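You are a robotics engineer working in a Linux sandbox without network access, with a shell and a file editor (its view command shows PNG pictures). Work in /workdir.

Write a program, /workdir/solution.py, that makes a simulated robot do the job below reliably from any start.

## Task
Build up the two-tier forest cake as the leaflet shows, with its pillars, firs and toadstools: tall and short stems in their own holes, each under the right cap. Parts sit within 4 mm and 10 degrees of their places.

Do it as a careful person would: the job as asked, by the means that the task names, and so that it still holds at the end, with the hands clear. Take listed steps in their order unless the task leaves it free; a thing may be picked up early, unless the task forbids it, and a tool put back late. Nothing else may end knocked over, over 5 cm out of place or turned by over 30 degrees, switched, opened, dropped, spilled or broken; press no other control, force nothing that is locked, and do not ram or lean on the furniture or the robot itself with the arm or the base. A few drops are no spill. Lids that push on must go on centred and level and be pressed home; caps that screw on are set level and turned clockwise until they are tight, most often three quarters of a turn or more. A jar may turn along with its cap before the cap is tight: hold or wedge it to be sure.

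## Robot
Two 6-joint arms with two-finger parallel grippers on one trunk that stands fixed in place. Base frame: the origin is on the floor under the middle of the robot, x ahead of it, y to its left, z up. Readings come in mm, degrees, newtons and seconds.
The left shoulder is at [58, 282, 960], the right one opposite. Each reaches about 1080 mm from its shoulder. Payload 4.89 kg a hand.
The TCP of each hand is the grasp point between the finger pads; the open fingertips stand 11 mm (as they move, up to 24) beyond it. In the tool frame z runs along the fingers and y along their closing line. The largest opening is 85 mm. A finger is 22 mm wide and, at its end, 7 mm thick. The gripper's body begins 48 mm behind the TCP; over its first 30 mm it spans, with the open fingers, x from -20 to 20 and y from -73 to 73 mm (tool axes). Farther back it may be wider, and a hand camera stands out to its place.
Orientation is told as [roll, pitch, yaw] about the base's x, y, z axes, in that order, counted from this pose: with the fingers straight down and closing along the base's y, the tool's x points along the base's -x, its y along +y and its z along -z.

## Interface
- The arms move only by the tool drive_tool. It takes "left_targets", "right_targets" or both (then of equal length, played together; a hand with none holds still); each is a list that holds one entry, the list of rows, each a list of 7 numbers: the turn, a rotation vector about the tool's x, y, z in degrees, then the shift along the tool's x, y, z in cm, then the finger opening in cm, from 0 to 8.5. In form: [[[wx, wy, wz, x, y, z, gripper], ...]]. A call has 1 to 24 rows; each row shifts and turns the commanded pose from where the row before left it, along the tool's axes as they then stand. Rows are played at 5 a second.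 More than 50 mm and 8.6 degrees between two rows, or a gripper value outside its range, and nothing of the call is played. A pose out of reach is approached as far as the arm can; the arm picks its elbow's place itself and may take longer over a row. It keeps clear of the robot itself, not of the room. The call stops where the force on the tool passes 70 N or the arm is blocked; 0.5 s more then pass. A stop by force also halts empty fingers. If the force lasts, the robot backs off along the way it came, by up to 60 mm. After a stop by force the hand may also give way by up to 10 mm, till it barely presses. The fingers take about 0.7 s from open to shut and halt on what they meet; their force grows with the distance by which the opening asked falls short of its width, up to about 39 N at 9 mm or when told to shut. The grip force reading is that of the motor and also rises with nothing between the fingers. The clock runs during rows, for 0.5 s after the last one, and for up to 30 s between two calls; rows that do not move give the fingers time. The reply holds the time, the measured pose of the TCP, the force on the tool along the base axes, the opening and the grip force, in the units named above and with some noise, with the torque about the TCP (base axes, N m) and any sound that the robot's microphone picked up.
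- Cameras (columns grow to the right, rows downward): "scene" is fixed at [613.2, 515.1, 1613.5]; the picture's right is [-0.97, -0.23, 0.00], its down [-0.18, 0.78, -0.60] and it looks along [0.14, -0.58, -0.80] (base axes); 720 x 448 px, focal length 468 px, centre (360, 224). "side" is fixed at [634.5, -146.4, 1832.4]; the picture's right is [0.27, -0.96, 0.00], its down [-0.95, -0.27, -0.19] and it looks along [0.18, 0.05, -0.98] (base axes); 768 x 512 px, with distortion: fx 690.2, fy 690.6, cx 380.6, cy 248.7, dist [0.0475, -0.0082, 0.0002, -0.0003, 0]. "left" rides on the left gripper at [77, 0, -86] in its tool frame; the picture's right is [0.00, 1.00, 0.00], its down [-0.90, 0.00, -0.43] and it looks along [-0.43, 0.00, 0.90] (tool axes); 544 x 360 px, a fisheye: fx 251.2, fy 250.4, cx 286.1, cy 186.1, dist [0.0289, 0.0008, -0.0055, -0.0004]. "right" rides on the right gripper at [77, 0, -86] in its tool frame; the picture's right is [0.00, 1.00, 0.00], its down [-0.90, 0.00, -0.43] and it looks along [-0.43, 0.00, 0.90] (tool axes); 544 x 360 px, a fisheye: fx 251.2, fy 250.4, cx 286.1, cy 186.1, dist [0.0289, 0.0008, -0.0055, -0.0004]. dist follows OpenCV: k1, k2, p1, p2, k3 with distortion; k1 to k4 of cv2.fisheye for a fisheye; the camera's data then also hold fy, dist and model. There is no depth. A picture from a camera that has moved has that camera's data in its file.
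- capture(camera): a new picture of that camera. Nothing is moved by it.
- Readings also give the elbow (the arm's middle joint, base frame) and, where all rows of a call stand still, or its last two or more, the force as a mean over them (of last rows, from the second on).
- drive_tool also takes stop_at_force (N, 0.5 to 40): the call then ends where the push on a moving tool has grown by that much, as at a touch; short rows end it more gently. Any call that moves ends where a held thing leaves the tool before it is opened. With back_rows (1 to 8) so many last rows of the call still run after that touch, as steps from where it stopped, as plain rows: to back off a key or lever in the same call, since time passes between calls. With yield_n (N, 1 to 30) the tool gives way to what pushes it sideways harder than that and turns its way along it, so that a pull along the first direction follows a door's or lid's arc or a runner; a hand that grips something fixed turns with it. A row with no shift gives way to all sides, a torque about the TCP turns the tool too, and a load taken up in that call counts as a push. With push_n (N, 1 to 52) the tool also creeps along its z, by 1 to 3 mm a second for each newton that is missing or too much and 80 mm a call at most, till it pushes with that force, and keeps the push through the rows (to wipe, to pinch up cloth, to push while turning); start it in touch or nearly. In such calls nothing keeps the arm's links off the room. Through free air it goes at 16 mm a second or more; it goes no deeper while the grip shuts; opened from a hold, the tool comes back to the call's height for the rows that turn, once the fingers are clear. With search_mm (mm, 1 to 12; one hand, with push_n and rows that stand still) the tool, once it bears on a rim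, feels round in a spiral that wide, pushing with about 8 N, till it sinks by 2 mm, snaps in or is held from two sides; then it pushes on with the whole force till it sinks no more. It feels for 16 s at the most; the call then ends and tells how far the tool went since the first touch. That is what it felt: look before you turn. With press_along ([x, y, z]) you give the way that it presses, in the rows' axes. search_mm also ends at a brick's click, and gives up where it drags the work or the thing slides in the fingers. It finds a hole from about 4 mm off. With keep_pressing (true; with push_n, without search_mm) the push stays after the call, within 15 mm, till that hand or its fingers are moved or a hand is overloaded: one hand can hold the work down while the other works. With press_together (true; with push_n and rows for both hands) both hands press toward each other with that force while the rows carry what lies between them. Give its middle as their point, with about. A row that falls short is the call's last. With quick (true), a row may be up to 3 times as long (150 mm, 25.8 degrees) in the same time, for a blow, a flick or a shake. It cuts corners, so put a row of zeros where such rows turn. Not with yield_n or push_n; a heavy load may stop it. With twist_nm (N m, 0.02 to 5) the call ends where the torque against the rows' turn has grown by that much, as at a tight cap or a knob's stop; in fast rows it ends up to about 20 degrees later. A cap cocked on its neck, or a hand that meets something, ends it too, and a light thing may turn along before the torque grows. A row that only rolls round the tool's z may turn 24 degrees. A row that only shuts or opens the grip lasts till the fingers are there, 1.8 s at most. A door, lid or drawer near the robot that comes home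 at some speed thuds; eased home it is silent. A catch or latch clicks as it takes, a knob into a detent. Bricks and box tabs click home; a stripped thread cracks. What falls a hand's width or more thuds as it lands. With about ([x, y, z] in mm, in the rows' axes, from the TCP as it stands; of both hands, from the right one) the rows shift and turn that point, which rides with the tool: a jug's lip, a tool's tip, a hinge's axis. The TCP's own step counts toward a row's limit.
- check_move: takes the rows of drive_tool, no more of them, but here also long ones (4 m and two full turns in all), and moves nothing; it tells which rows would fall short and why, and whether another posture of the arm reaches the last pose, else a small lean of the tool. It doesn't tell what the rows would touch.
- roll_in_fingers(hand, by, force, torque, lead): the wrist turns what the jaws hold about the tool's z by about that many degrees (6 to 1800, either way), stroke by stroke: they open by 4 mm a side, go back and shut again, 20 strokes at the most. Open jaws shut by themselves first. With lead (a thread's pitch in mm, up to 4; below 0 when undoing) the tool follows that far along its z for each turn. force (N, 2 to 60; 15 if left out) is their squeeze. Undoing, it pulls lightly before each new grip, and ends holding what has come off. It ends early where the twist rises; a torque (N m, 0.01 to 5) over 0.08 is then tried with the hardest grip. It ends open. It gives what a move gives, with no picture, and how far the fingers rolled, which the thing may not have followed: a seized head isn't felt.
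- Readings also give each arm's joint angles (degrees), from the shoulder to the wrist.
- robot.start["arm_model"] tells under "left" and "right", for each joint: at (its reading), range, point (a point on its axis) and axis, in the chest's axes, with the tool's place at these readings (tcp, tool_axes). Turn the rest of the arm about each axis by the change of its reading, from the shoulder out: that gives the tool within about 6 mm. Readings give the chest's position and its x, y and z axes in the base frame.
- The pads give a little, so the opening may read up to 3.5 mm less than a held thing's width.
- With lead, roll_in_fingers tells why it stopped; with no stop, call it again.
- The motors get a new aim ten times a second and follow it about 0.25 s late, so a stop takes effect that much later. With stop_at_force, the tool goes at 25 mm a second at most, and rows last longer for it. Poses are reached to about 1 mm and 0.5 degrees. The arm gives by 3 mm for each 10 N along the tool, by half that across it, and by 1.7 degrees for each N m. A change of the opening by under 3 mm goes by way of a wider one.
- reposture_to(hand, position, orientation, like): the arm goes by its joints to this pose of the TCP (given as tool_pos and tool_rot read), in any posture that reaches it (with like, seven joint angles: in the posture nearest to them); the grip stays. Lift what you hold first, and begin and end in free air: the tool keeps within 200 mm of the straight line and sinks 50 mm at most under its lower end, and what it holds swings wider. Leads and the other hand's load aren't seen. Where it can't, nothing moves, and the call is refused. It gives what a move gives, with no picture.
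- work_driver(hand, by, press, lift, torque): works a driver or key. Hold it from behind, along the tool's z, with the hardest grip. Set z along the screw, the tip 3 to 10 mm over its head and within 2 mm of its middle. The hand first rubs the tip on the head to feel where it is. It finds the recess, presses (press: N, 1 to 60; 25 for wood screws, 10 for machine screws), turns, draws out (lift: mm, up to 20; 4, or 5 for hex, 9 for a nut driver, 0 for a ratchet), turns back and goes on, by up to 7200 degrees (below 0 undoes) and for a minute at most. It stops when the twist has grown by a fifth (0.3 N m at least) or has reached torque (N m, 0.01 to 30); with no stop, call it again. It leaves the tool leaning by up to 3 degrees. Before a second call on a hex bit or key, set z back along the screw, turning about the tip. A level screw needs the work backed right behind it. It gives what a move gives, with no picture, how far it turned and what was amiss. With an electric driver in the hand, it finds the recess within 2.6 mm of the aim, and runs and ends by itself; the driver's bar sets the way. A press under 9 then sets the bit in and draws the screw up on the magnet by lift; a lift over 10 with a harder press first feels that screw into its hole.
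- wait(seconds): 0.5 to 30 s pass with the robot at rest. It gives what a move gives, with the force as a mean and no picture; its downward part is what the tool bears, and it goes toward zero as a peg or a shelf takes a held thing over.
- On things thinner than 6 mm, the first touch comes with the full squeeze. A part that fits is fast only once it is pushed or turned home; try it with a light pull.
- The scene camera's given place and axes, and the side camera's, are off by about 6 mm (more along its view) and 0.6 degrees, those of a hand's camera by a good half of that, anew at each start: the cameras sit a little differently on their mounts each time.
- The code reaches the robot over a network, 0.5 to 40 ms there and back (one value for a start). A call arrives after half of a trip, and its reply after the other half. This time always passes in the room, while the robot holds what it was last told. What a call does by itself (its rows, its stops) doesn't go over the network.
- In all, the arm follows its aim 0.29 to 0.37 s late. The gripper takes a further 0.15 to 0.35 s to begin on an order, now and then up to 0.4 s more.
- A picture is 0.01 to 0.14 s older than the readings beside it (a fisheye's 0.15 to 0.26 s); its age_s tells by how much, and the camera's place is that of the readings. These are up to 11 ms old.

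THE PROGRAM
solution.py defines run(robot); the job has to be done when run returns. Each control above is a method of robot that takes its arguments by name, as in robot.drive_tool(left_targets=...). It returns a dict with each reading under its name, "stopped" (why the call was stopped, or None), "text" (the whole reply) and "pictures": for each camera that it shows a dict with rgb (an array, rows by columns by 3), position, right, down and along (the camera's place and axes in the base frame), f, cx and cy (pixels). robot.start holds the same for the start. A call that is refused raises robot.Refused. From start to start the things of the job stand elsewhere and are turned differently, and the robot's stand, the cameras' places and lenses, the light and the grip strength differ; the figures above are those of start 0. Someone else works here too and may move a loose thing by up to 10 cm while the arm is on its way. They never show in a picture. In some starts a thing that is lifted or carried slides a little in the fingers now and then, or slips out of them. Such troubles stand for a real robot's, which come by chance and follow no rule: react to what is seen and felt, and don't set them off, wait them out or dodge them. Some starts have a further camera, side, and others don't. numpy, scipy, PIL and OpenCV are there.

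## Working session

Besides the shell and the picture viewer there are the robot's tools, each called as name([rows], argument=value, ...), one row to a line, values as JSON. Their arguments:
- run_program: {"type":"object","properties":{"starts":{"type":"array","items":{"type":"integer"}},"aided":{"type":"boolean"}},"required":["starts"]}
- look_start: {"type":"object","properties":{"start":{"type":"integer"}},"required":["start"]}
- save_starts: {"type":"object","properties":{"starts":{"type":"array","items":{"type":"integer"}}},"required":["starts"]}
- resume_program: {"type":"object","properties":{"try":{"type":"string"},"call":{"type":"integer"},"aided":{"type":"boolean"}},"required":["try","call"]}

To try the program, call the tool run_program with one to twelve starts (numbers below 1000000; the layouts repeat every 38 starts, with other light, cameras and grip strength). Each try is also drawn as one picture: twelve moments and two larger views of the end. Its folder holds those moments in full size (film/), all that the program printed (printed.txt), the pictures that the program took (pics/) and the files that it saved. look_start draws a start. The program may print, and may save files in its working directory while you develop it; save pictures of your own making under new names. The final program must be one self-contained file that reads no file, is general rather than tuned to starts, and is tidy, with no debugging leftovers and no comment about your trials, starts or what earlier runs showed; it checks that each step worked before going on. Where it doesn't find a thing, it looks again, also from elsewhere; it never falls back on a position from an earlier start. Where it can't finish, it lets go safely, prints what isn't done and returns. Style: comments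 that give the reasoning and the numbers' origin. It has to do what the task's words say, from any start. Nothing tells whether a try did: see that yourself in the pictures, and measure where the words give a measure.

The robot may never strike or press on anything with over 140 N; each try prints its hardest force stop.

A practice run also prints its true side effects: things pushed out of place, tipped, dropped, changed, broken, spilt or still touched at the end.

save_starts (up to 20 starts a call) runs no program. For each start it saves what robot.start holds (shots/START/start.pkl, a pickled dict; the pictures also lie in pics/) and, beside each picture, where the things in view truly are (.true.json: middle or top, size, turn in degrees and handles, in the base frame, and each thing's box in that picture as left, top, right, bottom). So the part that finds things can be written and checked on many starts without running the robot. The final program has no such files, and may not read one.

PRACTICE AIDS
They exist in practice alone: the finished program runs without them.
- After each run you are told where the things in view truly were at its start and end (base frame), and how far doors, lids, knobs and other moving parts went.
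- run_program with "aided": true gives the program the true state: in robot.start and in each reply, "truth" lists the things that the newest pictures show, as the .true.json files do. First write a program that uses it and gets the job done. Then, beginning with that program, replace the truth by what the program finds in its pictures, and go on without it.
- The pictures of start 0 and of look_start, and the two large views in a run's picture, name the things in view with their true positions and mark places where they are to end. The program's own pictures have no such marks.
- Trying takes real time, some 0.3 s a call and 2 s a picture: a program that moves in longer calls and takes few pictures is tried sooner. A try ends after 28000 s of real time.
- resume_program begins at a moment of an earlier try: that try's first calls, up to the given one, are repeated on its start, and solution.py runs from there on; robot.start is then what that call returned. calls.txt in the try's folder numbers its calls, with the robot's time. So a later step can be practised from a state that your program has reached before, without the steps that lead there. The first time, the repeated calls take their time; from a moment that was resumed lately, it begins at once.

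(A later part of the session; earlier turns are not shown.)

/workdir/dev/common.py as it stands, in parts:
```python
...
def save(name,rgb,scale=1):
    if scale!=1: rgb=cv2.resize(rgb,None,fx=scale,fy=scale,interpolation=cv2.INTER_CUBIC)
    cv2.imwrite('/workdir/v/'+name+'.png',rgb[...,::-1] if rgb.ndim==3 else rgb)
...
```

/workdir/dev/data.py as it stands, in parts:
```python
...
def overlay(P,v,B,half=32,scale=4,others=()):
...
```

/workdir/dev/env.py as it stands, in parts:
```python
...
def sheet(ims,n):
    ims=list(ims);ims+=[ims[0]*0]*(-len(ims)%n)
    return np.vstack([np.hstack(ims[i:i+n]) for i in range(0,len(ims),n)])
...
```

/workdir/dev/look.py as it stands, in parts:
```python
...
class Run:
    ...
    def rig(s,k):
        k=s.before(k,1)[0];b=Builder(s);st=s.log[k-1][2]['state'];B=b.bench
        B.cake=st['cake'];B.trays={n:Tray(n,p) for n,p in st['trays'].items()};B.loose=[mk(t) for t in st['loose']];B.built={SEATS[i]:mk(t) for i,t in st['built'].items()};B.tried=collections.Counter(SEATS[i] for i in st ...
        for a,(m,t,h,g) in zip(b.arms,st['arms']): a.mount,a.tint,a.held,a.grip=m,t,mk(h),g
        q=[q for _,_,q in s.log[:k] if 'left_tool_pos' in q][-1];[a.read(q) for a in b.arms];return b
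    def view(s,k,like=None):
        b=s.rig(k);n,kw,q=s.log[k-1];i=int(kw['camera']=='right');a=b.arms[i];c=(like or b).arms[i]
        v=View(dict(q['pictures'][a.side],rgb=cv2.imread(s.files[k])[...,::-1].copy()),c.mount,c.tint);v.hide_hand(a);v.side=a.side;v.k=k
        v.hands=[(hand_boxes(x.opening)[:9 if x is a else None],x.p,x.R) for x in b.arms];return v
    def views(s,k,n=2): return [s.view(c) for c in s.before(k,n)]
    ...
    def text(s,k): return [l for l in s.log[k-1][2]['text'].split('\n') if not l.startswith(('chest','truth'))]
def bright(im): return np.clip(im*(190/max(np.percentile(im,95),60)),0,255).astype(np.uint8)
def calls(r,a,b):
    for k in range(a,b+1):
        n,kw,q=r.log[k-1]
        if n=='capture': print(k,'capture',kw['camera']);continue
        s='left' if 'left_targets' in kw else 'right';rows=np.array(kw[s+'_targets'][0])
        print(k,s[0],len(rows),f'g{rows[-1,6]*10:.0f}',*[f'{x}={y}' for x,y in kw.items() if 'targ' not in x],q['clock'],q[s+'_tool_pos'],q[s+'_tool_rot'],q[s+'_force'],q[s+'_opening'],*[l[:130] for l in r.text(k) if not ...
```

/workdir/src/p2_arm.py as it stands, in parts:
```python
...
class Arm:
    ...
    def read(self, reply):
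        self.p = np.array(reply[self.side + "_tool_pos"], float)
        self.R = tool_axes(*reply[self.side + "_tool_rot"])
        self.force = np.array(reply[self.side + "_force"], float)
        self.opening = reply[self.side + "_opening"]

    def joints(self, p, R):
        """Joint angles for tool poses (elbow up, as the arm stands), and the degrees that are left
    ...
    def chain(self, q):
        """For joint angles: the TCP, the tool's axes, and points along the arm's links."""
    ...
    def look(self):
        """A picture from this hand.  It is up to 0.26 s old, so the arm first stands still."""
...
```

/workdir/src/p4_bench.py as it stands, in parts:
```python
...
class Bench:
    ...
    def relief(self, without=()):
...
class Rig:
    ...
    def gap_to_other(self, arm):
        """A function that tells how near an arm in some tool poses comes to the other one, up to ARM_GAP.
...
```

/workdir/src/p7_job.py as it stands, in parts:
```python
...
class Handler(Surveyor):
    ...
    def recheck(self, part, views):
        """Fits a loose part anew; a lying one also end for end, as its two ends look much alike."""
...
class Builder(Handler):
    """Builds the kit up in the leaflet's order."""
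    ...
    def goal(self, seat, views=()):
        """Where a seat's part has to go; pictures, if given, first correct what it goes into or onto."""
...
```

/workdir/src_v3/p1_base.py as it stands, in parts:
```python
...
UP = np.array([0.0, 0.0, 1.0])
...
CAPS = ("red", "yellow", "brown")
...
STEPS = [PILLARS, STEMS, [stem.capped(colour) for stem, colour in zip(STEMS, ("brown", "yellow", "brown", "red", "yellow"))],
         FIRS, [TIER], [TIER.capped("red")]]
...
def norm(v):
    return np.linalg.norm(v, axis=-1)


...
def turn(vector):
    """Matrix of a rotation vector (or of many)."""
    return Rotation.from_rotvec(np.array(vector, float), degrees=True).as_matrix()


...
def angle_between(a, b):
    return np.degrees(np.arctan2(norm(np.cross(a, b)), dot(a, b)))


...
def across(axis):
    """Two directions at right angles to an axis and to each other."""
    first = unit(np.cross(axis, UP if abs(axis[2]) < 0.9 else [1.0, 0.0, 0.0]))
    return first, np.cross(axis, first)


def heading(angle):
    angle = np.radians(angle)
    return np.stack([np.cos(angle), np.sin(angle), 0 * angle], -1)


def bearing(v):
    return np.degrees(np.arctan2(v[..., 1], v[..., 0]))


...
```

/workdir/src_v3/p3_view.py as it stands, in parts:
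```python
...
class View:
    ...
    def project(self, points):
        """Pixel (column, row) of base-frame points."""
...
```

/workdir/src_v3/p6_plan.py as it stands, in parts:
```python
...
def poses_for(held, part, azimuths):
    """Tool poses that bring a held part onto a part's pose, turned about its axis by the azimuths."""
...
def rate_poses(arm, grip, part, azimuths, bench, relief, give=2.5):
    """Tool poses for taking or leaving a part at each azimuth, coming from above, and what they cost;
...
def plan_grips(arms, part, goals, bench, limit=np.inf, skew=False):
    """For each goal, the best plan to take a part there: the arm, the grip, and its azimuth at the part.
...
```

```bash
cd /workdir; cat > dev/t4.py <<'E'
exec(open('/workdir/dev/look.py').read())
r=Run('015_start119')
calls(r,796,812)
for k in (805,806,807,808): print(k,[l for l in r.text(k) if 'right_joint angles' in l or 'right_elbow' in l])
b=r.rig(806);a=b.arms[1];a.read(r.log[805][2]);print(a.chain(a.joints(a.p,a.R)[0])[2].round(),[(s.kind,p.foot.round()) for s,p in b.bench.built.items() if s.kind in CAPS+('pillar',)])
r=Run('015_start117')
calls(r,500,510)
for k in (504,505,506): print(k,[l for l in r.text(k) if 'joint angles' in l or 'elbow' in l])
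print(r.text(505))
print(r.start['arm_model']['left'])
E
python3 dev/t4.py | cut -c1-1500; ls runs/015_start119/film
```

```text
796 r 24 g39 1350.8 [943.7, 31.4, 905.9] [-26.0, -38.0, 110.4] [0.2, -0.5, -0.1] 38.9
797 r 3 g39 1352.8 [919.1, 126.5, 888.9] [-35.3, -37.9, 127.7] [0.0, 0.8, 0.1] 38.9
798 r 1 g39 1353.8 [919.0, 126.5, 888.6] [-35.3, -38.0, 127.7] [0.0, 0.5, 0.4] 38.9
799 capture right
800 r 4 g27 1356.2 [919.0, 126.5, 888.6] [-35.3, -38.0, 127.7] [0.4, -1.0, -0.3] 27.1
801 r 11 g27 1359.3 [934.7, 169.8, 878.3] [0.4, -50.1, 29.6] [0.2, -0.7, -0.2] 27.1
802 r 1 g27 1360.4 [934.8, 169.8, 878.4] [0.2, -50.2, 29.7] [-0.3, -0.1, 0.0] 27.1
803 capture right
804 r 1 g27 1362.0 [933.4, 169.0, 878.5] [0.2, -50.2, 29.7] [0.3, 0.4, 0.3] 27.1
805 r 2 g27 stop_at_force=4.0 1364.7 [937.0, 168.8, 849.7] [-0.5, -50.9, 30.2] [0.3, -0.6, 0.5] 27.1 the right forearm leant on something, up to 50 N hardest press of base, trunk or arm so far: 48 N
806 r 1 g27 1366.7 [929.9, 170.7, 856.8] [0.2, -51.0, 30.2] [-0.9, 0.5, 0.2] 27.1 the right forearm leant on something, up to 82 N hardest press of base, trunk or arm so far: 79 N stops so far: 1 stopped in row 1 (right hand): the arm was blocked (forearm on something outside); the commanded pose is now the measured one
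807 r 1 g27 1367.8 [933.8, 170.8, 847.8] [0.1, -51.1, 29.8] [-0.3, -0.1, -0.3] 27.1 the right forearm leant on something, up to 40 N hardest press of base, trunk or arm so far: 79 N stops so far: 1
808 r 1 g27 1370.1 [929.0, 170.0, 856.7] [-0.2, -51.1, 30.6] [-0.5, -0.1, -0.2] 27.1 the right forearm leant on something, up to 73 N hardest press of base, trunk or arm so far: 79 N stops so far: 2 stopped in row 1 (right hand): the arm was blocked (forearm on something outside); the commanded pose is now the measured one
809 r 1 g27 1371.1 [934.2, 169.7, 844.5] [-0.3, -50.8, 30.4] [-0.1, 0.9, -0.7] 27.1 the right forearm leant on something, up to 38 N hardest press of base, trunk or arm so far: 79 N stops so far: 2
810 r 4 g0 1373.2 [934.1, 169.1, 846.4] [-0.5, -51.1, 30.6] [-0.2, -1.2, 4.3] 9.8 the right forearm leant on something, up to 39 N hardest press of base, trunk or arm so far: 79 N stops so far: 2
811 r 4 g27 1375.8 [934.7, 169.6, 849.9] [-0.6, -51.5, 30.7] [0.7, -0.5, 0.2] 26.8 the right forearm leant on something, up to 29 N hardest press of base, trunk or arm so far: 79 N stops so far: 2
812 r 1 g27 1376.9 [933.0, 167.4, 858.7] [0.6, -48.5, 29.2] [0.4, -0.2, -0.1] 26.8 the right forearm leant on something, up to 13 N hardest press of base, trunk or arm so far: 79 N stops so far: 2
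805 ['right_joint angles: [25.9, 80.6, 0.0, 25.1, 156.5, 87.1, -2.7]', 'right_elbow: [435.1, -231.0, 1029.6]']
806 ['right_joint angles: [26.1, 78.2, 0.0, 29.0, 158.1, 86.5, -2.6]', 'right_elbow: [433.7, -230.3, 1042.7]']
807 ['right_joint angles: [26.0, 80.1, 0.0, 26.4, 157.5, 86.9, -2.4]', 'right_elbow: [435.1, -227.9, 1034.0]']
808 ['right_joint angles: [26.1, 77.9, 0.0, 29.7, 158.6, 86.7, -2.8]', 'right_elbow: [429.3, -229.7, 1049.2]']
[[ 476. -217. 1033.]
 [ 518. -196. 1018.]
 [ 560. -176. 1004.]
 [ 602. -155.  989.]
 [ 644. -134.  975.]
 [ 686. -114.  960.]
 [ 728.  -93.  946.]
 [ 770.  -73.  931.]
 [ 750.  -33.  931.]
 [ 731.    7.  931.]
 [ 711.   48.  931.]
 [ 739.   61.  970.]
 [ 768.   75. 1009.]
 [ 782.   84.  996.]
 [ 796.   92.  983.]] [('pillar', array([ 871., -113.,  758.])), ('pillar', array([ 815., -113.,  758.])), ('pillar', array([871., -57., 758.])), ('pillar', array([815., -57., 758.])), ('brown', array([715.,  -4., 778.])), ('yellow', array([738., -54., 843.])), ('brown', array([ 738., -115.,  843.])), ('red', array([781., -11., 866.])), ('yellow', array([ 779., -159.,  866.]))]
500 r 4 g0 754.1 [751.8, -553.3, 774.0] [-1.2, 0.3, -89.9] [0.4, 0.3, 0.2] 30.7
501 r 1 g0 755.0 [751.9, -553.0, 780.8] [-1.2, 0.4, -89.9] [-0.8, 0.7, 0.0] 30.7
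502 r 1 g0 756.0 [751.9, -553.0, 792.7] [-1.2, 0.3, -89.9] [-0.8, -0.7, 0.2] 30.7
503 r 16 g0 759.9 [788.0, -115.4, 893.9] [0.1, -0.7, -7.6] [-0.2, 0.1, 0.1] 30.7
504 r 1 g0 760.7 [790.2, -114.1, 890.7] [-0.2, 0.0, -7.6] [-0.1, -1.0, 0.2] 30.7
505 l 24 g24 766.4 [533.5, 28.1, 885.9] [46.5, 50.8, -92.9] [0.9, 0.3, 0.6] 23.8 the left upper arm leant on something, up to 53 N stops so far: 1 stopped in row 24 (left hand): the arm was blocked; the commanded pose is now the measured one
506 l 19 g24 771.0 [478.6, 517.6, 1051.0] [0.0, -0.1, -0.1] [-0.1, 0.0, 0.3] 23.8 the left upper arm leant on something, up to 27 N stops so far: 1
507 r 1 g0 771.8 [789.8, -112.8, 891.5] [-0.2, -0.1, -7.6] [0.1, 0.4, 0.4] 30.7 stops so far: 1
508 capture right
509 r 1 g0 773.3 [789.3, -114.0, 891.5] [-0.4, -0.5, -7.6] [0.0, -0.1, 0.2] 30.7 stops so far: 1
510 r 1 g0 774.2 [788.6, -112.7, 879.2] [-0.4, -0.5, -7.6] [-0.5, 0.3, 0.4] 30.7 stops so far: 1
504 ['left_joint angles: [-31.5, -9.8, 0.0, 112.6, 102.8, 89.8, -31.4]', 'left_elbow: [2.9, 374.0, 1379.6]', 'right_joint angles: [13.1, 46.4, 0.0, 61.5, 107.8, 90.2, 20.7]', 'right_elbow: [357.8, -342.4, 1254.1]']
505 ['left_joint angles: [47.2, 39.1, 0.0, 108.3, 166.0, 152.7, -80.1]', 'left_elbow: [241.5, 216.4, 1289.7]', 'right_joint angles: [13.1, 46.3, 0.0, 61.6, 107.8, 90.2, 20.8]', 'right_elbow: [354.9, -341.3, 1256.3]']
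506 ['left_joint angles: [-31.3, -10.1, 0.0, 112.7, 102.7, 90.0, -31.4]', 'left_elbow: [-0.8, 375.9, 1374.0]', 'right_joint angles: [13.1, 46.3, 0.0, 61.5, 107.8, 90.2, 20.8]', 'right_elbow: [358.3, -347.5, 1255.4]']
['clock: 766.4', 'left_tool_pos: [533.5, 28.1, 885.9]', 'left_tool_rot: [46.5, 50.8, -92.9]', 'left_force: [0.9, 0.3, 0.6]', 'left_torque: [-0.01, -0.01, 0.0]', 'left_opening: 23.8', 'left_grip_force: 0.1', 'left_joint angles: [47.2, 39.1, 0.0, 108.3, 166.0, 152.7, -80.1]', 'left_elbow: [241.5, 216.4, 1289.7]', 'right_tool_pos: [789.8, -113.1, 891.3]', 'right_tool_rot: [-0.2, 0.0, -7.6]', 'right_force: [0.4, 0.1, 0.1]', 'right_torque: [0.0, -0.02, -0.06]', 'right_opening: 30.7', 'right_grip_force: 29.9', 'right_joint angles: [13.1, 46.3, 0.0, 61.6, 107.8, 90.2, 20.8]', 'right_elbow: [354.9, -341.3, 1256.3]', "left joints allow a turn about the tool's z of: [90.0, -250.0]", 'the left upper arm leant on something, up to 53 N', 'stops so far: 1', 'stopped in row 24 (left hand): the arm was blocked; the commanded pose is now the measured one']
{'at': [5.09, 11.0, 0.0, 96.76, 107.77, 89.98, 5.08], 'range': [[-170.0, 170.0], [-95.0, 112.0], [0.0, 0.0], [2.0, 164.0], [-66.0, 273.0], [-170.0, 170.0], [-175.0, 175.0]], 'point': [[60.0, 420.0, 0.0], [47.8, 282.5, 0.0], [47.8, 282.5, 0.0], [140.2, 405.8, 417.2], [512.0, 372.7, 297.6], [500.8, 246.2, 297.6], [600.4, 237.3, 197.6]], 'axis': [[0.0, 0.0, -1.0], [0.0887, 0.9961, 0.0], [0.0, 0.0, 0.0], [0.0887, 0.9961, 0.0], [-0.0887, -0.9961, 0.0], [0.9961, -0.0887, 0.0002], [-0.0002, 0.0003, 1.0]], 'slides': [False, False, False, False, False, False, False], 'tcp': [600.4, 237.3, 55.6], 'tool_axes': [[-1.0, 0.0002, -0.0002], [0.0002, 1.0, -0.0003], [0.0002, -0.0003, -1.0]]}
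00_0s.png
01_55s.png
02_111s.png
03_191s.png
04_300s.png
05_469s.png
06_643s.png
07_840s.png
08_1036s.png
09_1279s.png
10_1582s.png
11_1851s.png
```

View /workdir/runs/015_start119/film.png

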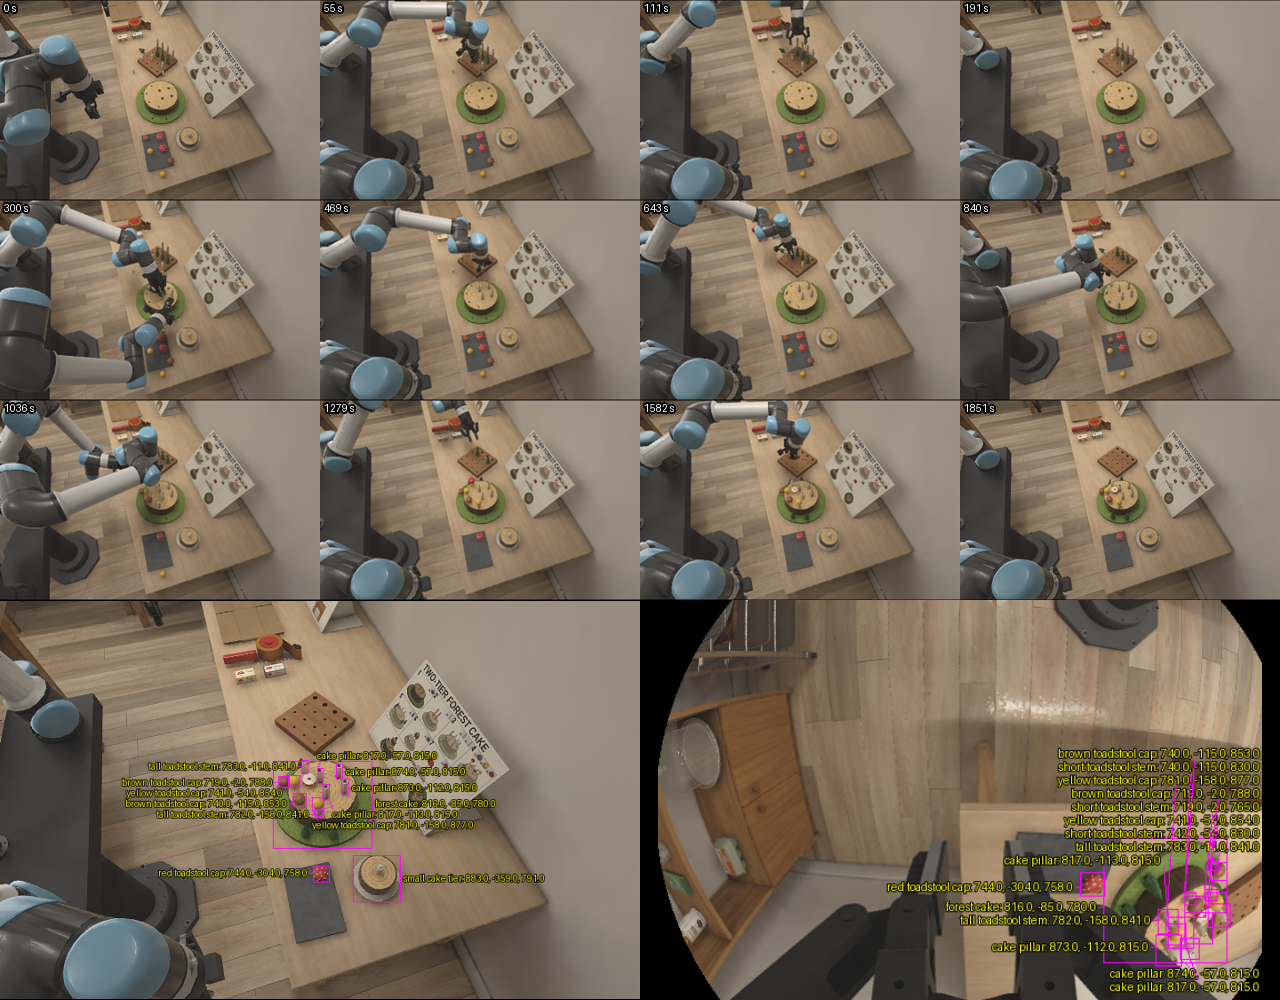

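```bash
cd /workdir; cat > dev/t4.py <<'E'
exec(open('/workdir/dev/look.py').read())
C=[];Q=[]
for d in sorted(glob.glob('/workdir/runs/01[1345]_*')):
    if not os.path.exists(d+'/log.pk'): continue
    r=Run(os.path.basename(d))
    for k,(n,kw,q) in enumerate(r.log,1):
        if n=='capture':
            p=q['pictures'][kw['camera']];C.append((angle_between(np.array(p['along']),np.array([50,0,1250.])-p['position']),os.path.basename(d),k))
        elif 'left_joint angles' in q:
            for s in ('left','right'): Q.append(q[s+'_joint angles'])
            if 'leant' in q['text']: print(d[-12:],k,[l for l in q['text'].split('\n') if 'leant' in l])
C.sort();print(C[:8]);Q=np.array(Q)
for lo in range(30,60,3):
    m=(Q[:,0]>=lo)&(Q[:,0]<lo+3)
    if m.any(): print(lo,m.sum(),np.percentile(Q[m,1],[0,10,50,100]))
print(Q.min(0),Q.max(0))
save('a',sheet([bright(Run(d).view(k).picture['rgb']) for _,d,k in C[:4]],2))
E
python3 dev/t4.py | cut -c1-500
```

```text
015_start117 505 ['the left upper arm leant on something, up to 53 N']
015_start117 506 ['the left upper arm leant on something, up to 27 N']
015_start119 805 ['the right forearm leant on something, up to 50 N']
015_start119 806 ['the right forearm leant on something, up to 82 N']
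015_start119 807 ['the right forearm leant on something, up to 40 N']
015_start119 808 ['the right forearm leant on something, up to 73 N']
015_start119 809 ['the right forearm leant on something, up to 38 N']
015_start119 810 ['the right forearm leant on something, up to 39 N']
015_start119 811 ['the right forearm leant on something, up to 29 N']
015_start119 812 ['the right forearm leant on something, up to 13 N']
[(np.float64(22.1216068423387), '015_start115', 868), (np.float64(33.3762836600541), '015_start143', 835), (np.float64(33.40520287180146), '015_start147', 790), (np.float64(34.361411532605096), '015_start149', 951), (np.float64(35.01796547579781), '015_start117', 836), (np.float64(40.73968776863077), '011_start34', 622), (np.float64(40.80275727886778), '011_start34', 470), (np.float64(46.96443365122639), '015_start121', 512)]
30 582 [38.9 44.7 51.7 81.6]
33 468 [33.   48.02 54.8  75.8 ]
36 280 [36.1  48.78 54.6  71.5 ]
39 273 [41.6 49.7 60.3 73.3]
42 167 [40.  54.4 60.5 79.5]
45 119 [39.1 61.6 65.  71.6]
48 89 [41.9 52.5 63.9 80.2]
51 62 [57.9 67.1 68.1 78.3]
54 13 [69.8 69.9 69.9 69.9]
[ -44.5  -22.2    0.    13.8  -36.8    1.7 -166.2] [ 54.7  81.8   0.  138.3 254.5 159.  167.9]
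```

View /workdir/v/a.png

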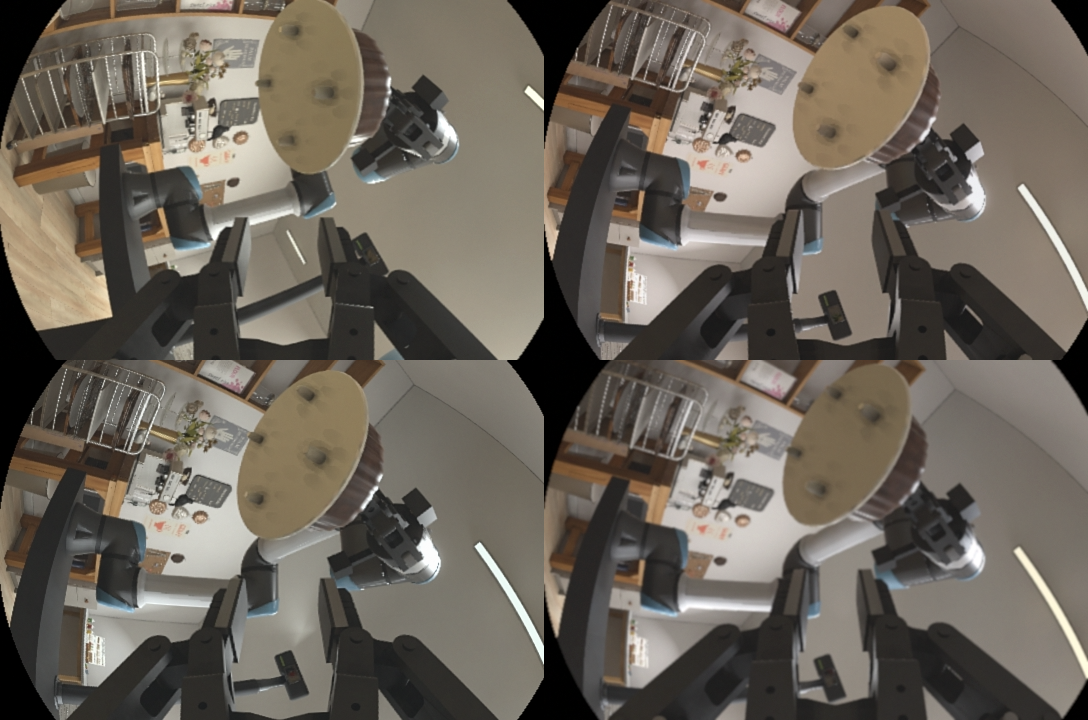

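```bash
cd /workdir; cat > dev/t4.py <<'E'
exec(open('/workdir/dev/look.py').read())
obs=[('015_start115',868,(365,250)),('015_start143',835,(291,315)),('015_start147',790,(291,315)),('015_start117',836,(287,318))]
V=[(Run(d).view(k),np.array(px)) for d,k,px in obs]
print([v.eye for v,_ in V])
f=least_squares(lambda x:np.concatenate([v.project(np.array([x[0],0,x[1]]))-px for v,px in V]),[50,1300]);print(f.x,f.fun)
x,z=f.x
ims=[]
for v,_ in V[1:3]:
    B=np.array([[x+a,b,z+c] for a in(-20,20) for b in(-75,75) for c in(-25,25)]+[[0,0,h] for h in range(900,1400,50)])
    r=Run(obs[1+len(ims)][0]);b=r.rig(obs[1+len(ims)][1]);a=b.arms[1];q=a.joints(a.p,a.R)[0];L=a.chain(q)[2]
    sw=-a.sign*q[0];inn=-a.sign*heading(sw+90);el=a.base+a.upper*(np.sin(np.radians(q[1]))*heading(sw)+np.cos(np.radians(q[1]))*UP)
    U=np.array([c+inn*s for c in (a.base,el) for s in (-60,0,138,200)])
    im=cv2.resize(bright(v.picture['rgb']),None,fx=2,fy=2)
    for P,c in ((B,(255,0,0)),(L,(0,255,0)),(U,(255,255,0))):
        for u in v.project(P): cv2.circle(im,tuple((2*u).astype(int)),2,c,-1)
    ims.append(im[200:,100:800])
save('a',sheet(ims,2))
E
python3 dev/t4.py | cut -c1-500
```

```text
[array([705.17,  92.93, 915.38]), array([659.01, 105.61, 917.62]), array([662.3 , 104.89, 921.04]), array([710.44, 102.49, 918.97])]
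[  38.54 1477.06] [ 3.99  2.98  1.76 -2.65  1.04 -0.49 -5.33  1.2 ]
```

View /workdir/v/a.png

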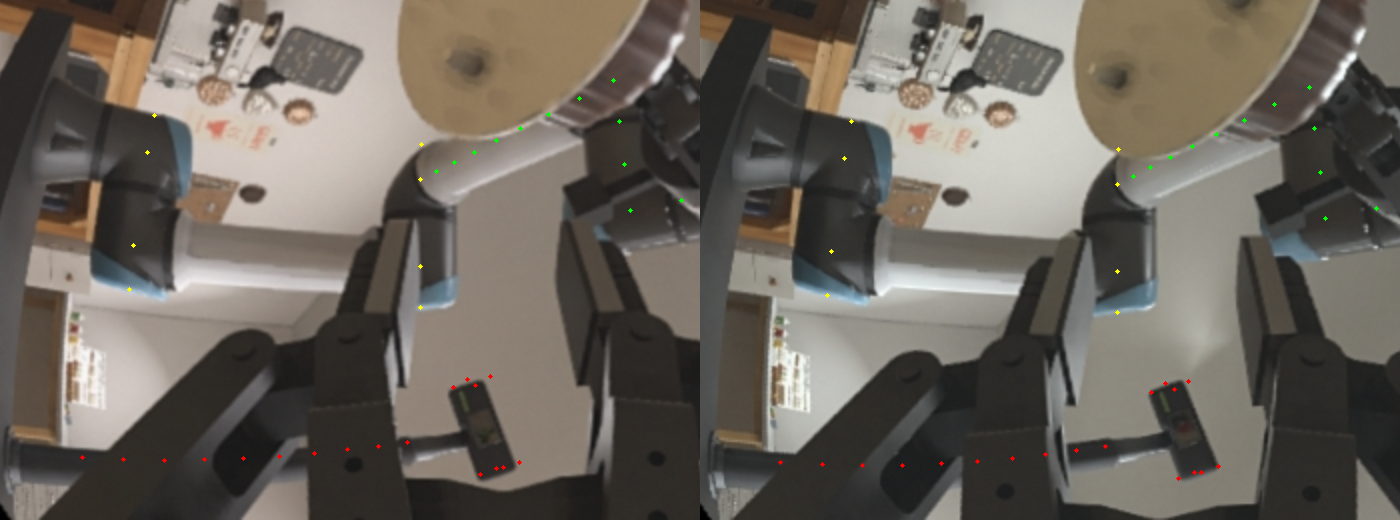

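```bash
cd /workdir; cat > dev/t4.py <<'E'
exec(open('/workdir/dev/look.py').read())
r=Run('015_start117');b=r.rig(504);a=b.arms[0];[x.read(r.log[503][2]) for x in b.arms]
p,R=a.p,a.R
def inner(a,q,s=200):
    sw=-a.sign*q[...,0];inn=-a.sign*heading(sw+90);el=a.base+a.upper*(np.sin(np.radians(q[...,1]))[...,None]*heading(sw)+np.cos(np.radians(q[...,1]))[...,None]*UP);return el+inn*s
for i,row in enumerate(r.log[504][1]['left_targets'][0]):
    row=np.array(row);p=p+R@row[3:6]*10;R=R@turn(row[:3]);q=a.joints(p,R)[0]
    if i>14: print(i+1,p.round(),q.round(),inner(a,q).round(),b.gap_to_other(a)(p[None],R[None]))
print(a.base)
# all logged paths: nearest approach of the elbow's inner end to the mast
out=[]
for d in sorted(glob.glob('/workdir/runs/01[1345]_*')):
    r=Run(os.path.basename(d));A=Builder(r).arms;best=(1e9,)
    for k,(n,kw,q) in enumerate(r.log,1):
        if n!='drive_tool': continue
        for a in A:
            rows=kw.get(a.side+'_targets')
            if rows and len(rows[0])>5 and not q['stopped']:
                p,R=a.p,a.R;P=[];RR=[]
                for row in np.array(rows[0]): p=p+R@row[3:6]*10;R=R@turn(row[:3]);P.append(p);RR.append(R)
                Q=a.joints(np.array(P),np.array(RR))[0];E=inner(a,Q);j=norm(E[:,:2]).argmin()
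                if norm(E[j,:2])<best[0]: best=(round(norm(E[j,:2])),k,E[j].round(),Q[j,:2].round())
            a.read(q)
    print(d[-12:],best)
E
python3 dev/t4.py | cut -c1-500
```

```text
16 [527. 235. 921.] [ 26.  16. 125. 156. 136. -68.] [  79.  188. 1368.] [30.]
17 [535. 201. 915.] [ 30.  21. 123. 159. 139. -70.] [  90.  172. 1358.] [30.]
18 [541. 167. 909.] [ 34.  25. 120. 161. 142. -72.] [  97.  155. 1346.] [30.]
19 [543. 133. 903.] [ 37.  29. 118. 163. 145. -75.] [ 101.  138. 1333.] [30.]
20 [543.  99. 898.] [ 40.  32. 115. 165. 147. -77.] [ 102.  121. 1320.] [30.]
21 [541.  64. 893.] [ 44.  36. 112. 166. 150. -79.] [ 101.  104. 1306.] [30.]
22 [535.  30. 887.] [ 47.  39. 109. 167. 152. -81.] [  96.   88. 1291.] [30.]
23 [528.  -3. 882.] [ 50.  42. 105. 168. 155. -83.] [  91.   73. 1276.] [30.]
24 [551. -29. 879.] [ 50.  45.  99. 165. 155. -83.] [ 102.   61. 1260.] [30.]
[ 60.  419.9 960. ]
s/011_start0 (153, 500, array([ 146.,   45., 1230.]), array([46., 51.]))
/011_start26 (145, 359, array([ 145.,  -14., 1119.]), array([52., 68.]))
/011_start34 (186, 808, array([ 186.,    9., 1149.]), array([45., 64.]))
/011_start37 (155, 395, array([ 154.,   -6., 1133.]), array([50., 66.]))
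/013_start41 (188, 121, array([ 152.,  111., 1301.]), array([35., 37.]))
/014_start39 (130, 694, array([ 128.,   21., 1107.]), array([55., 70.]))
/014_start60 (197, 382, array([ 190.,   52., 1221.]), array([40., 52.]))
/014_start63 (205, 786, array([  78., -189., 1369.]), array([26., 16.]))
/014_start66 (212, 780, array([ 125., -172., 1353.]), array([24., 22.]))
/014_start73 (220, 19, array([ 164.,  146., 1327.]), array([26., 30.]))
/014_start79 (188, 462, array([ 152.,  111., 1301.]), array([35., 37.]))
015_start115 (140, 311, array([  99., -100., 1301.]), array([45., 37.]))
015_start117 (146, 506, array([ 106.,  101., 1302.]), array([43., 36.]))
015_start118 (126, 675, array([  95.,   83., 1286.]), array([48., 40.]))
015_start119 (116, 554, array([  97.,   64., 1264.]), array([50., 44.]))
015_start121 (131, 468, array([  89.,   97., 1300.]), array([47., 37.]))
015_start124 (184, 313, array([ 184.,    2., 1123.]), array([47., 67.]))
015_start131 (217, 321, array([  55., -210., 1380.]), array([-16.,  -9.]))Traceback (most recent call last):
  File "/workdir/dev/t4.py", line 13, in <module>
    r=Run(os.path.basename(d));A=Builder(r).arms;best=(1e9,)
  File "<string>", line 7, in __init__
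FileNotFoundError: [Errno 2] No such file or directory: '/workdir/runs/015_start137/log.pk'
```

```bash
cd /workdir; cat > dev/t4.py <<'E'
exec(open('/workdir/dev/look.py').read())
r=Run('015_start118');ims=[]
for k0,k in ((546,None),(563,None),(577,None),(591,None)):
    cs=[c for c in r.caps if c>k0][:2];k=cs[1]
    b=r.rig(k);B=b.bench;P=[p for p in B.loose if p.kind=='brown' and p.foot[0]<680][0];vs=r.views(k,2)
    plan=plan_grips(b.arms,P,[b.goal(STEPS[2][2])],B)[0]
    seen=b.recheck(P,vs);a=b.arms[1]
    print(k,P.foot,P.axis,'->',seen.foot,seen.axis,round(seen.score,2),B.trays['slate'].pose,plan.grip.style,a.p,a.R[:,2])
    rel=B.relief([seen]);offs=np.arange(-15.,16,5)
    for Q in (P,seen):
        c,p,R=rate_poses(a,plan.grip,Q,bearing(np.array(across(Q.axis))@a.R[:,1])+offs,B,rel);print('  ',c,(p-poses_for(plan.grip.held,Q,bearing(np.array(across(Q.axis))@a.R[:,1])+offs)[0])[:,2])
    ims+=[overlay(seen,v,B,45,3,[P]) for v in vs]
save('a',sheet(ims,4))
E
python3 dev/t4.py | cut -c1-500
```

```text
558 [ 638.77 -286.87  745.07] [-0.3   0.    0.95] -> [ 636.24 -286.32  743.87] [ 0.17 -0.11  0.98] 0.68 [ 718.36 -350.07   93.76] ('brown', 0, 6.5) [ 637.4 -289.8  809.7] [ 0.15  0.08 -0.98]
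   [15.48 15.55 13.34 10.87  8.17  5.24  7.65] [2.08 1.79 1.45 1.08 0.67 0.22 0.  ]
   [inf inf inf inf inf inf inf] [8.87 8.53 8.17 7.79 7.38 6.96 6.53]
572 [ 636.24 -286.32  743.87] [ 0.17 -0.11  0.98] -> [ 639.17 -287.35  745.12] [-0.3   0.    0.95] 0.75 [ 718.36 -350.07   93.76] ('brown', 10, 6.5) [ 629.9 -286.7  806. ] [ 0.01  0.11 -0.99]
   [ inf 1.51 1.67 1.82 3.96 8.09  inf] [0. 0. 0. 0. 0. 0. 0.]
   [inf inf inf inf inf inf inf] [3.18 2.75 2.27 1.75 2.03 2.53 2.98]
586 [ 639.17 -287.35  745.12] [-0.3   0.    0.95] -> [ 636.13 -286.75  744.46] [ 0.18 -0.04  0.98] 0.65 [ 718.36 -350.07   93.76] ('brown', -10, 6.5) [ 634.7 -289.   808. ] [ 0.14  0.05 -0.99]
   [ 2.23  5.08  7.09 13.36   inf   inf 15.65] [0.   0.18 0.56 0.98 1.44 2.87 2.48]
   [inf inf inf inf inf inf inf] [10.59 10.31 10.01  9.68  9.34  8.98  8.6 ]
600 [ 636.13 -286.75  744.46] [ 0.18 -0.04  0.98] -> [ 638.89 -287.19  744.71] [-0.3  -0.    0.95] 0.74 [ 718.36 -350.07   93.76] ('brown', -10, 6.5) [ 632.7 -284.6  807.2] [-0.01  0.   -1.  ]
   [  inf   inf   inf   inf   inf 14.75  2.91] [7.91 7.6  7.29 0.   0.   0.   0.  ]
   [ 9.67  9.85 12.34 14.98   inf   inf 14.78] [1.23 1.3  1.75 2.24 2.75 0.   0.  ]
```

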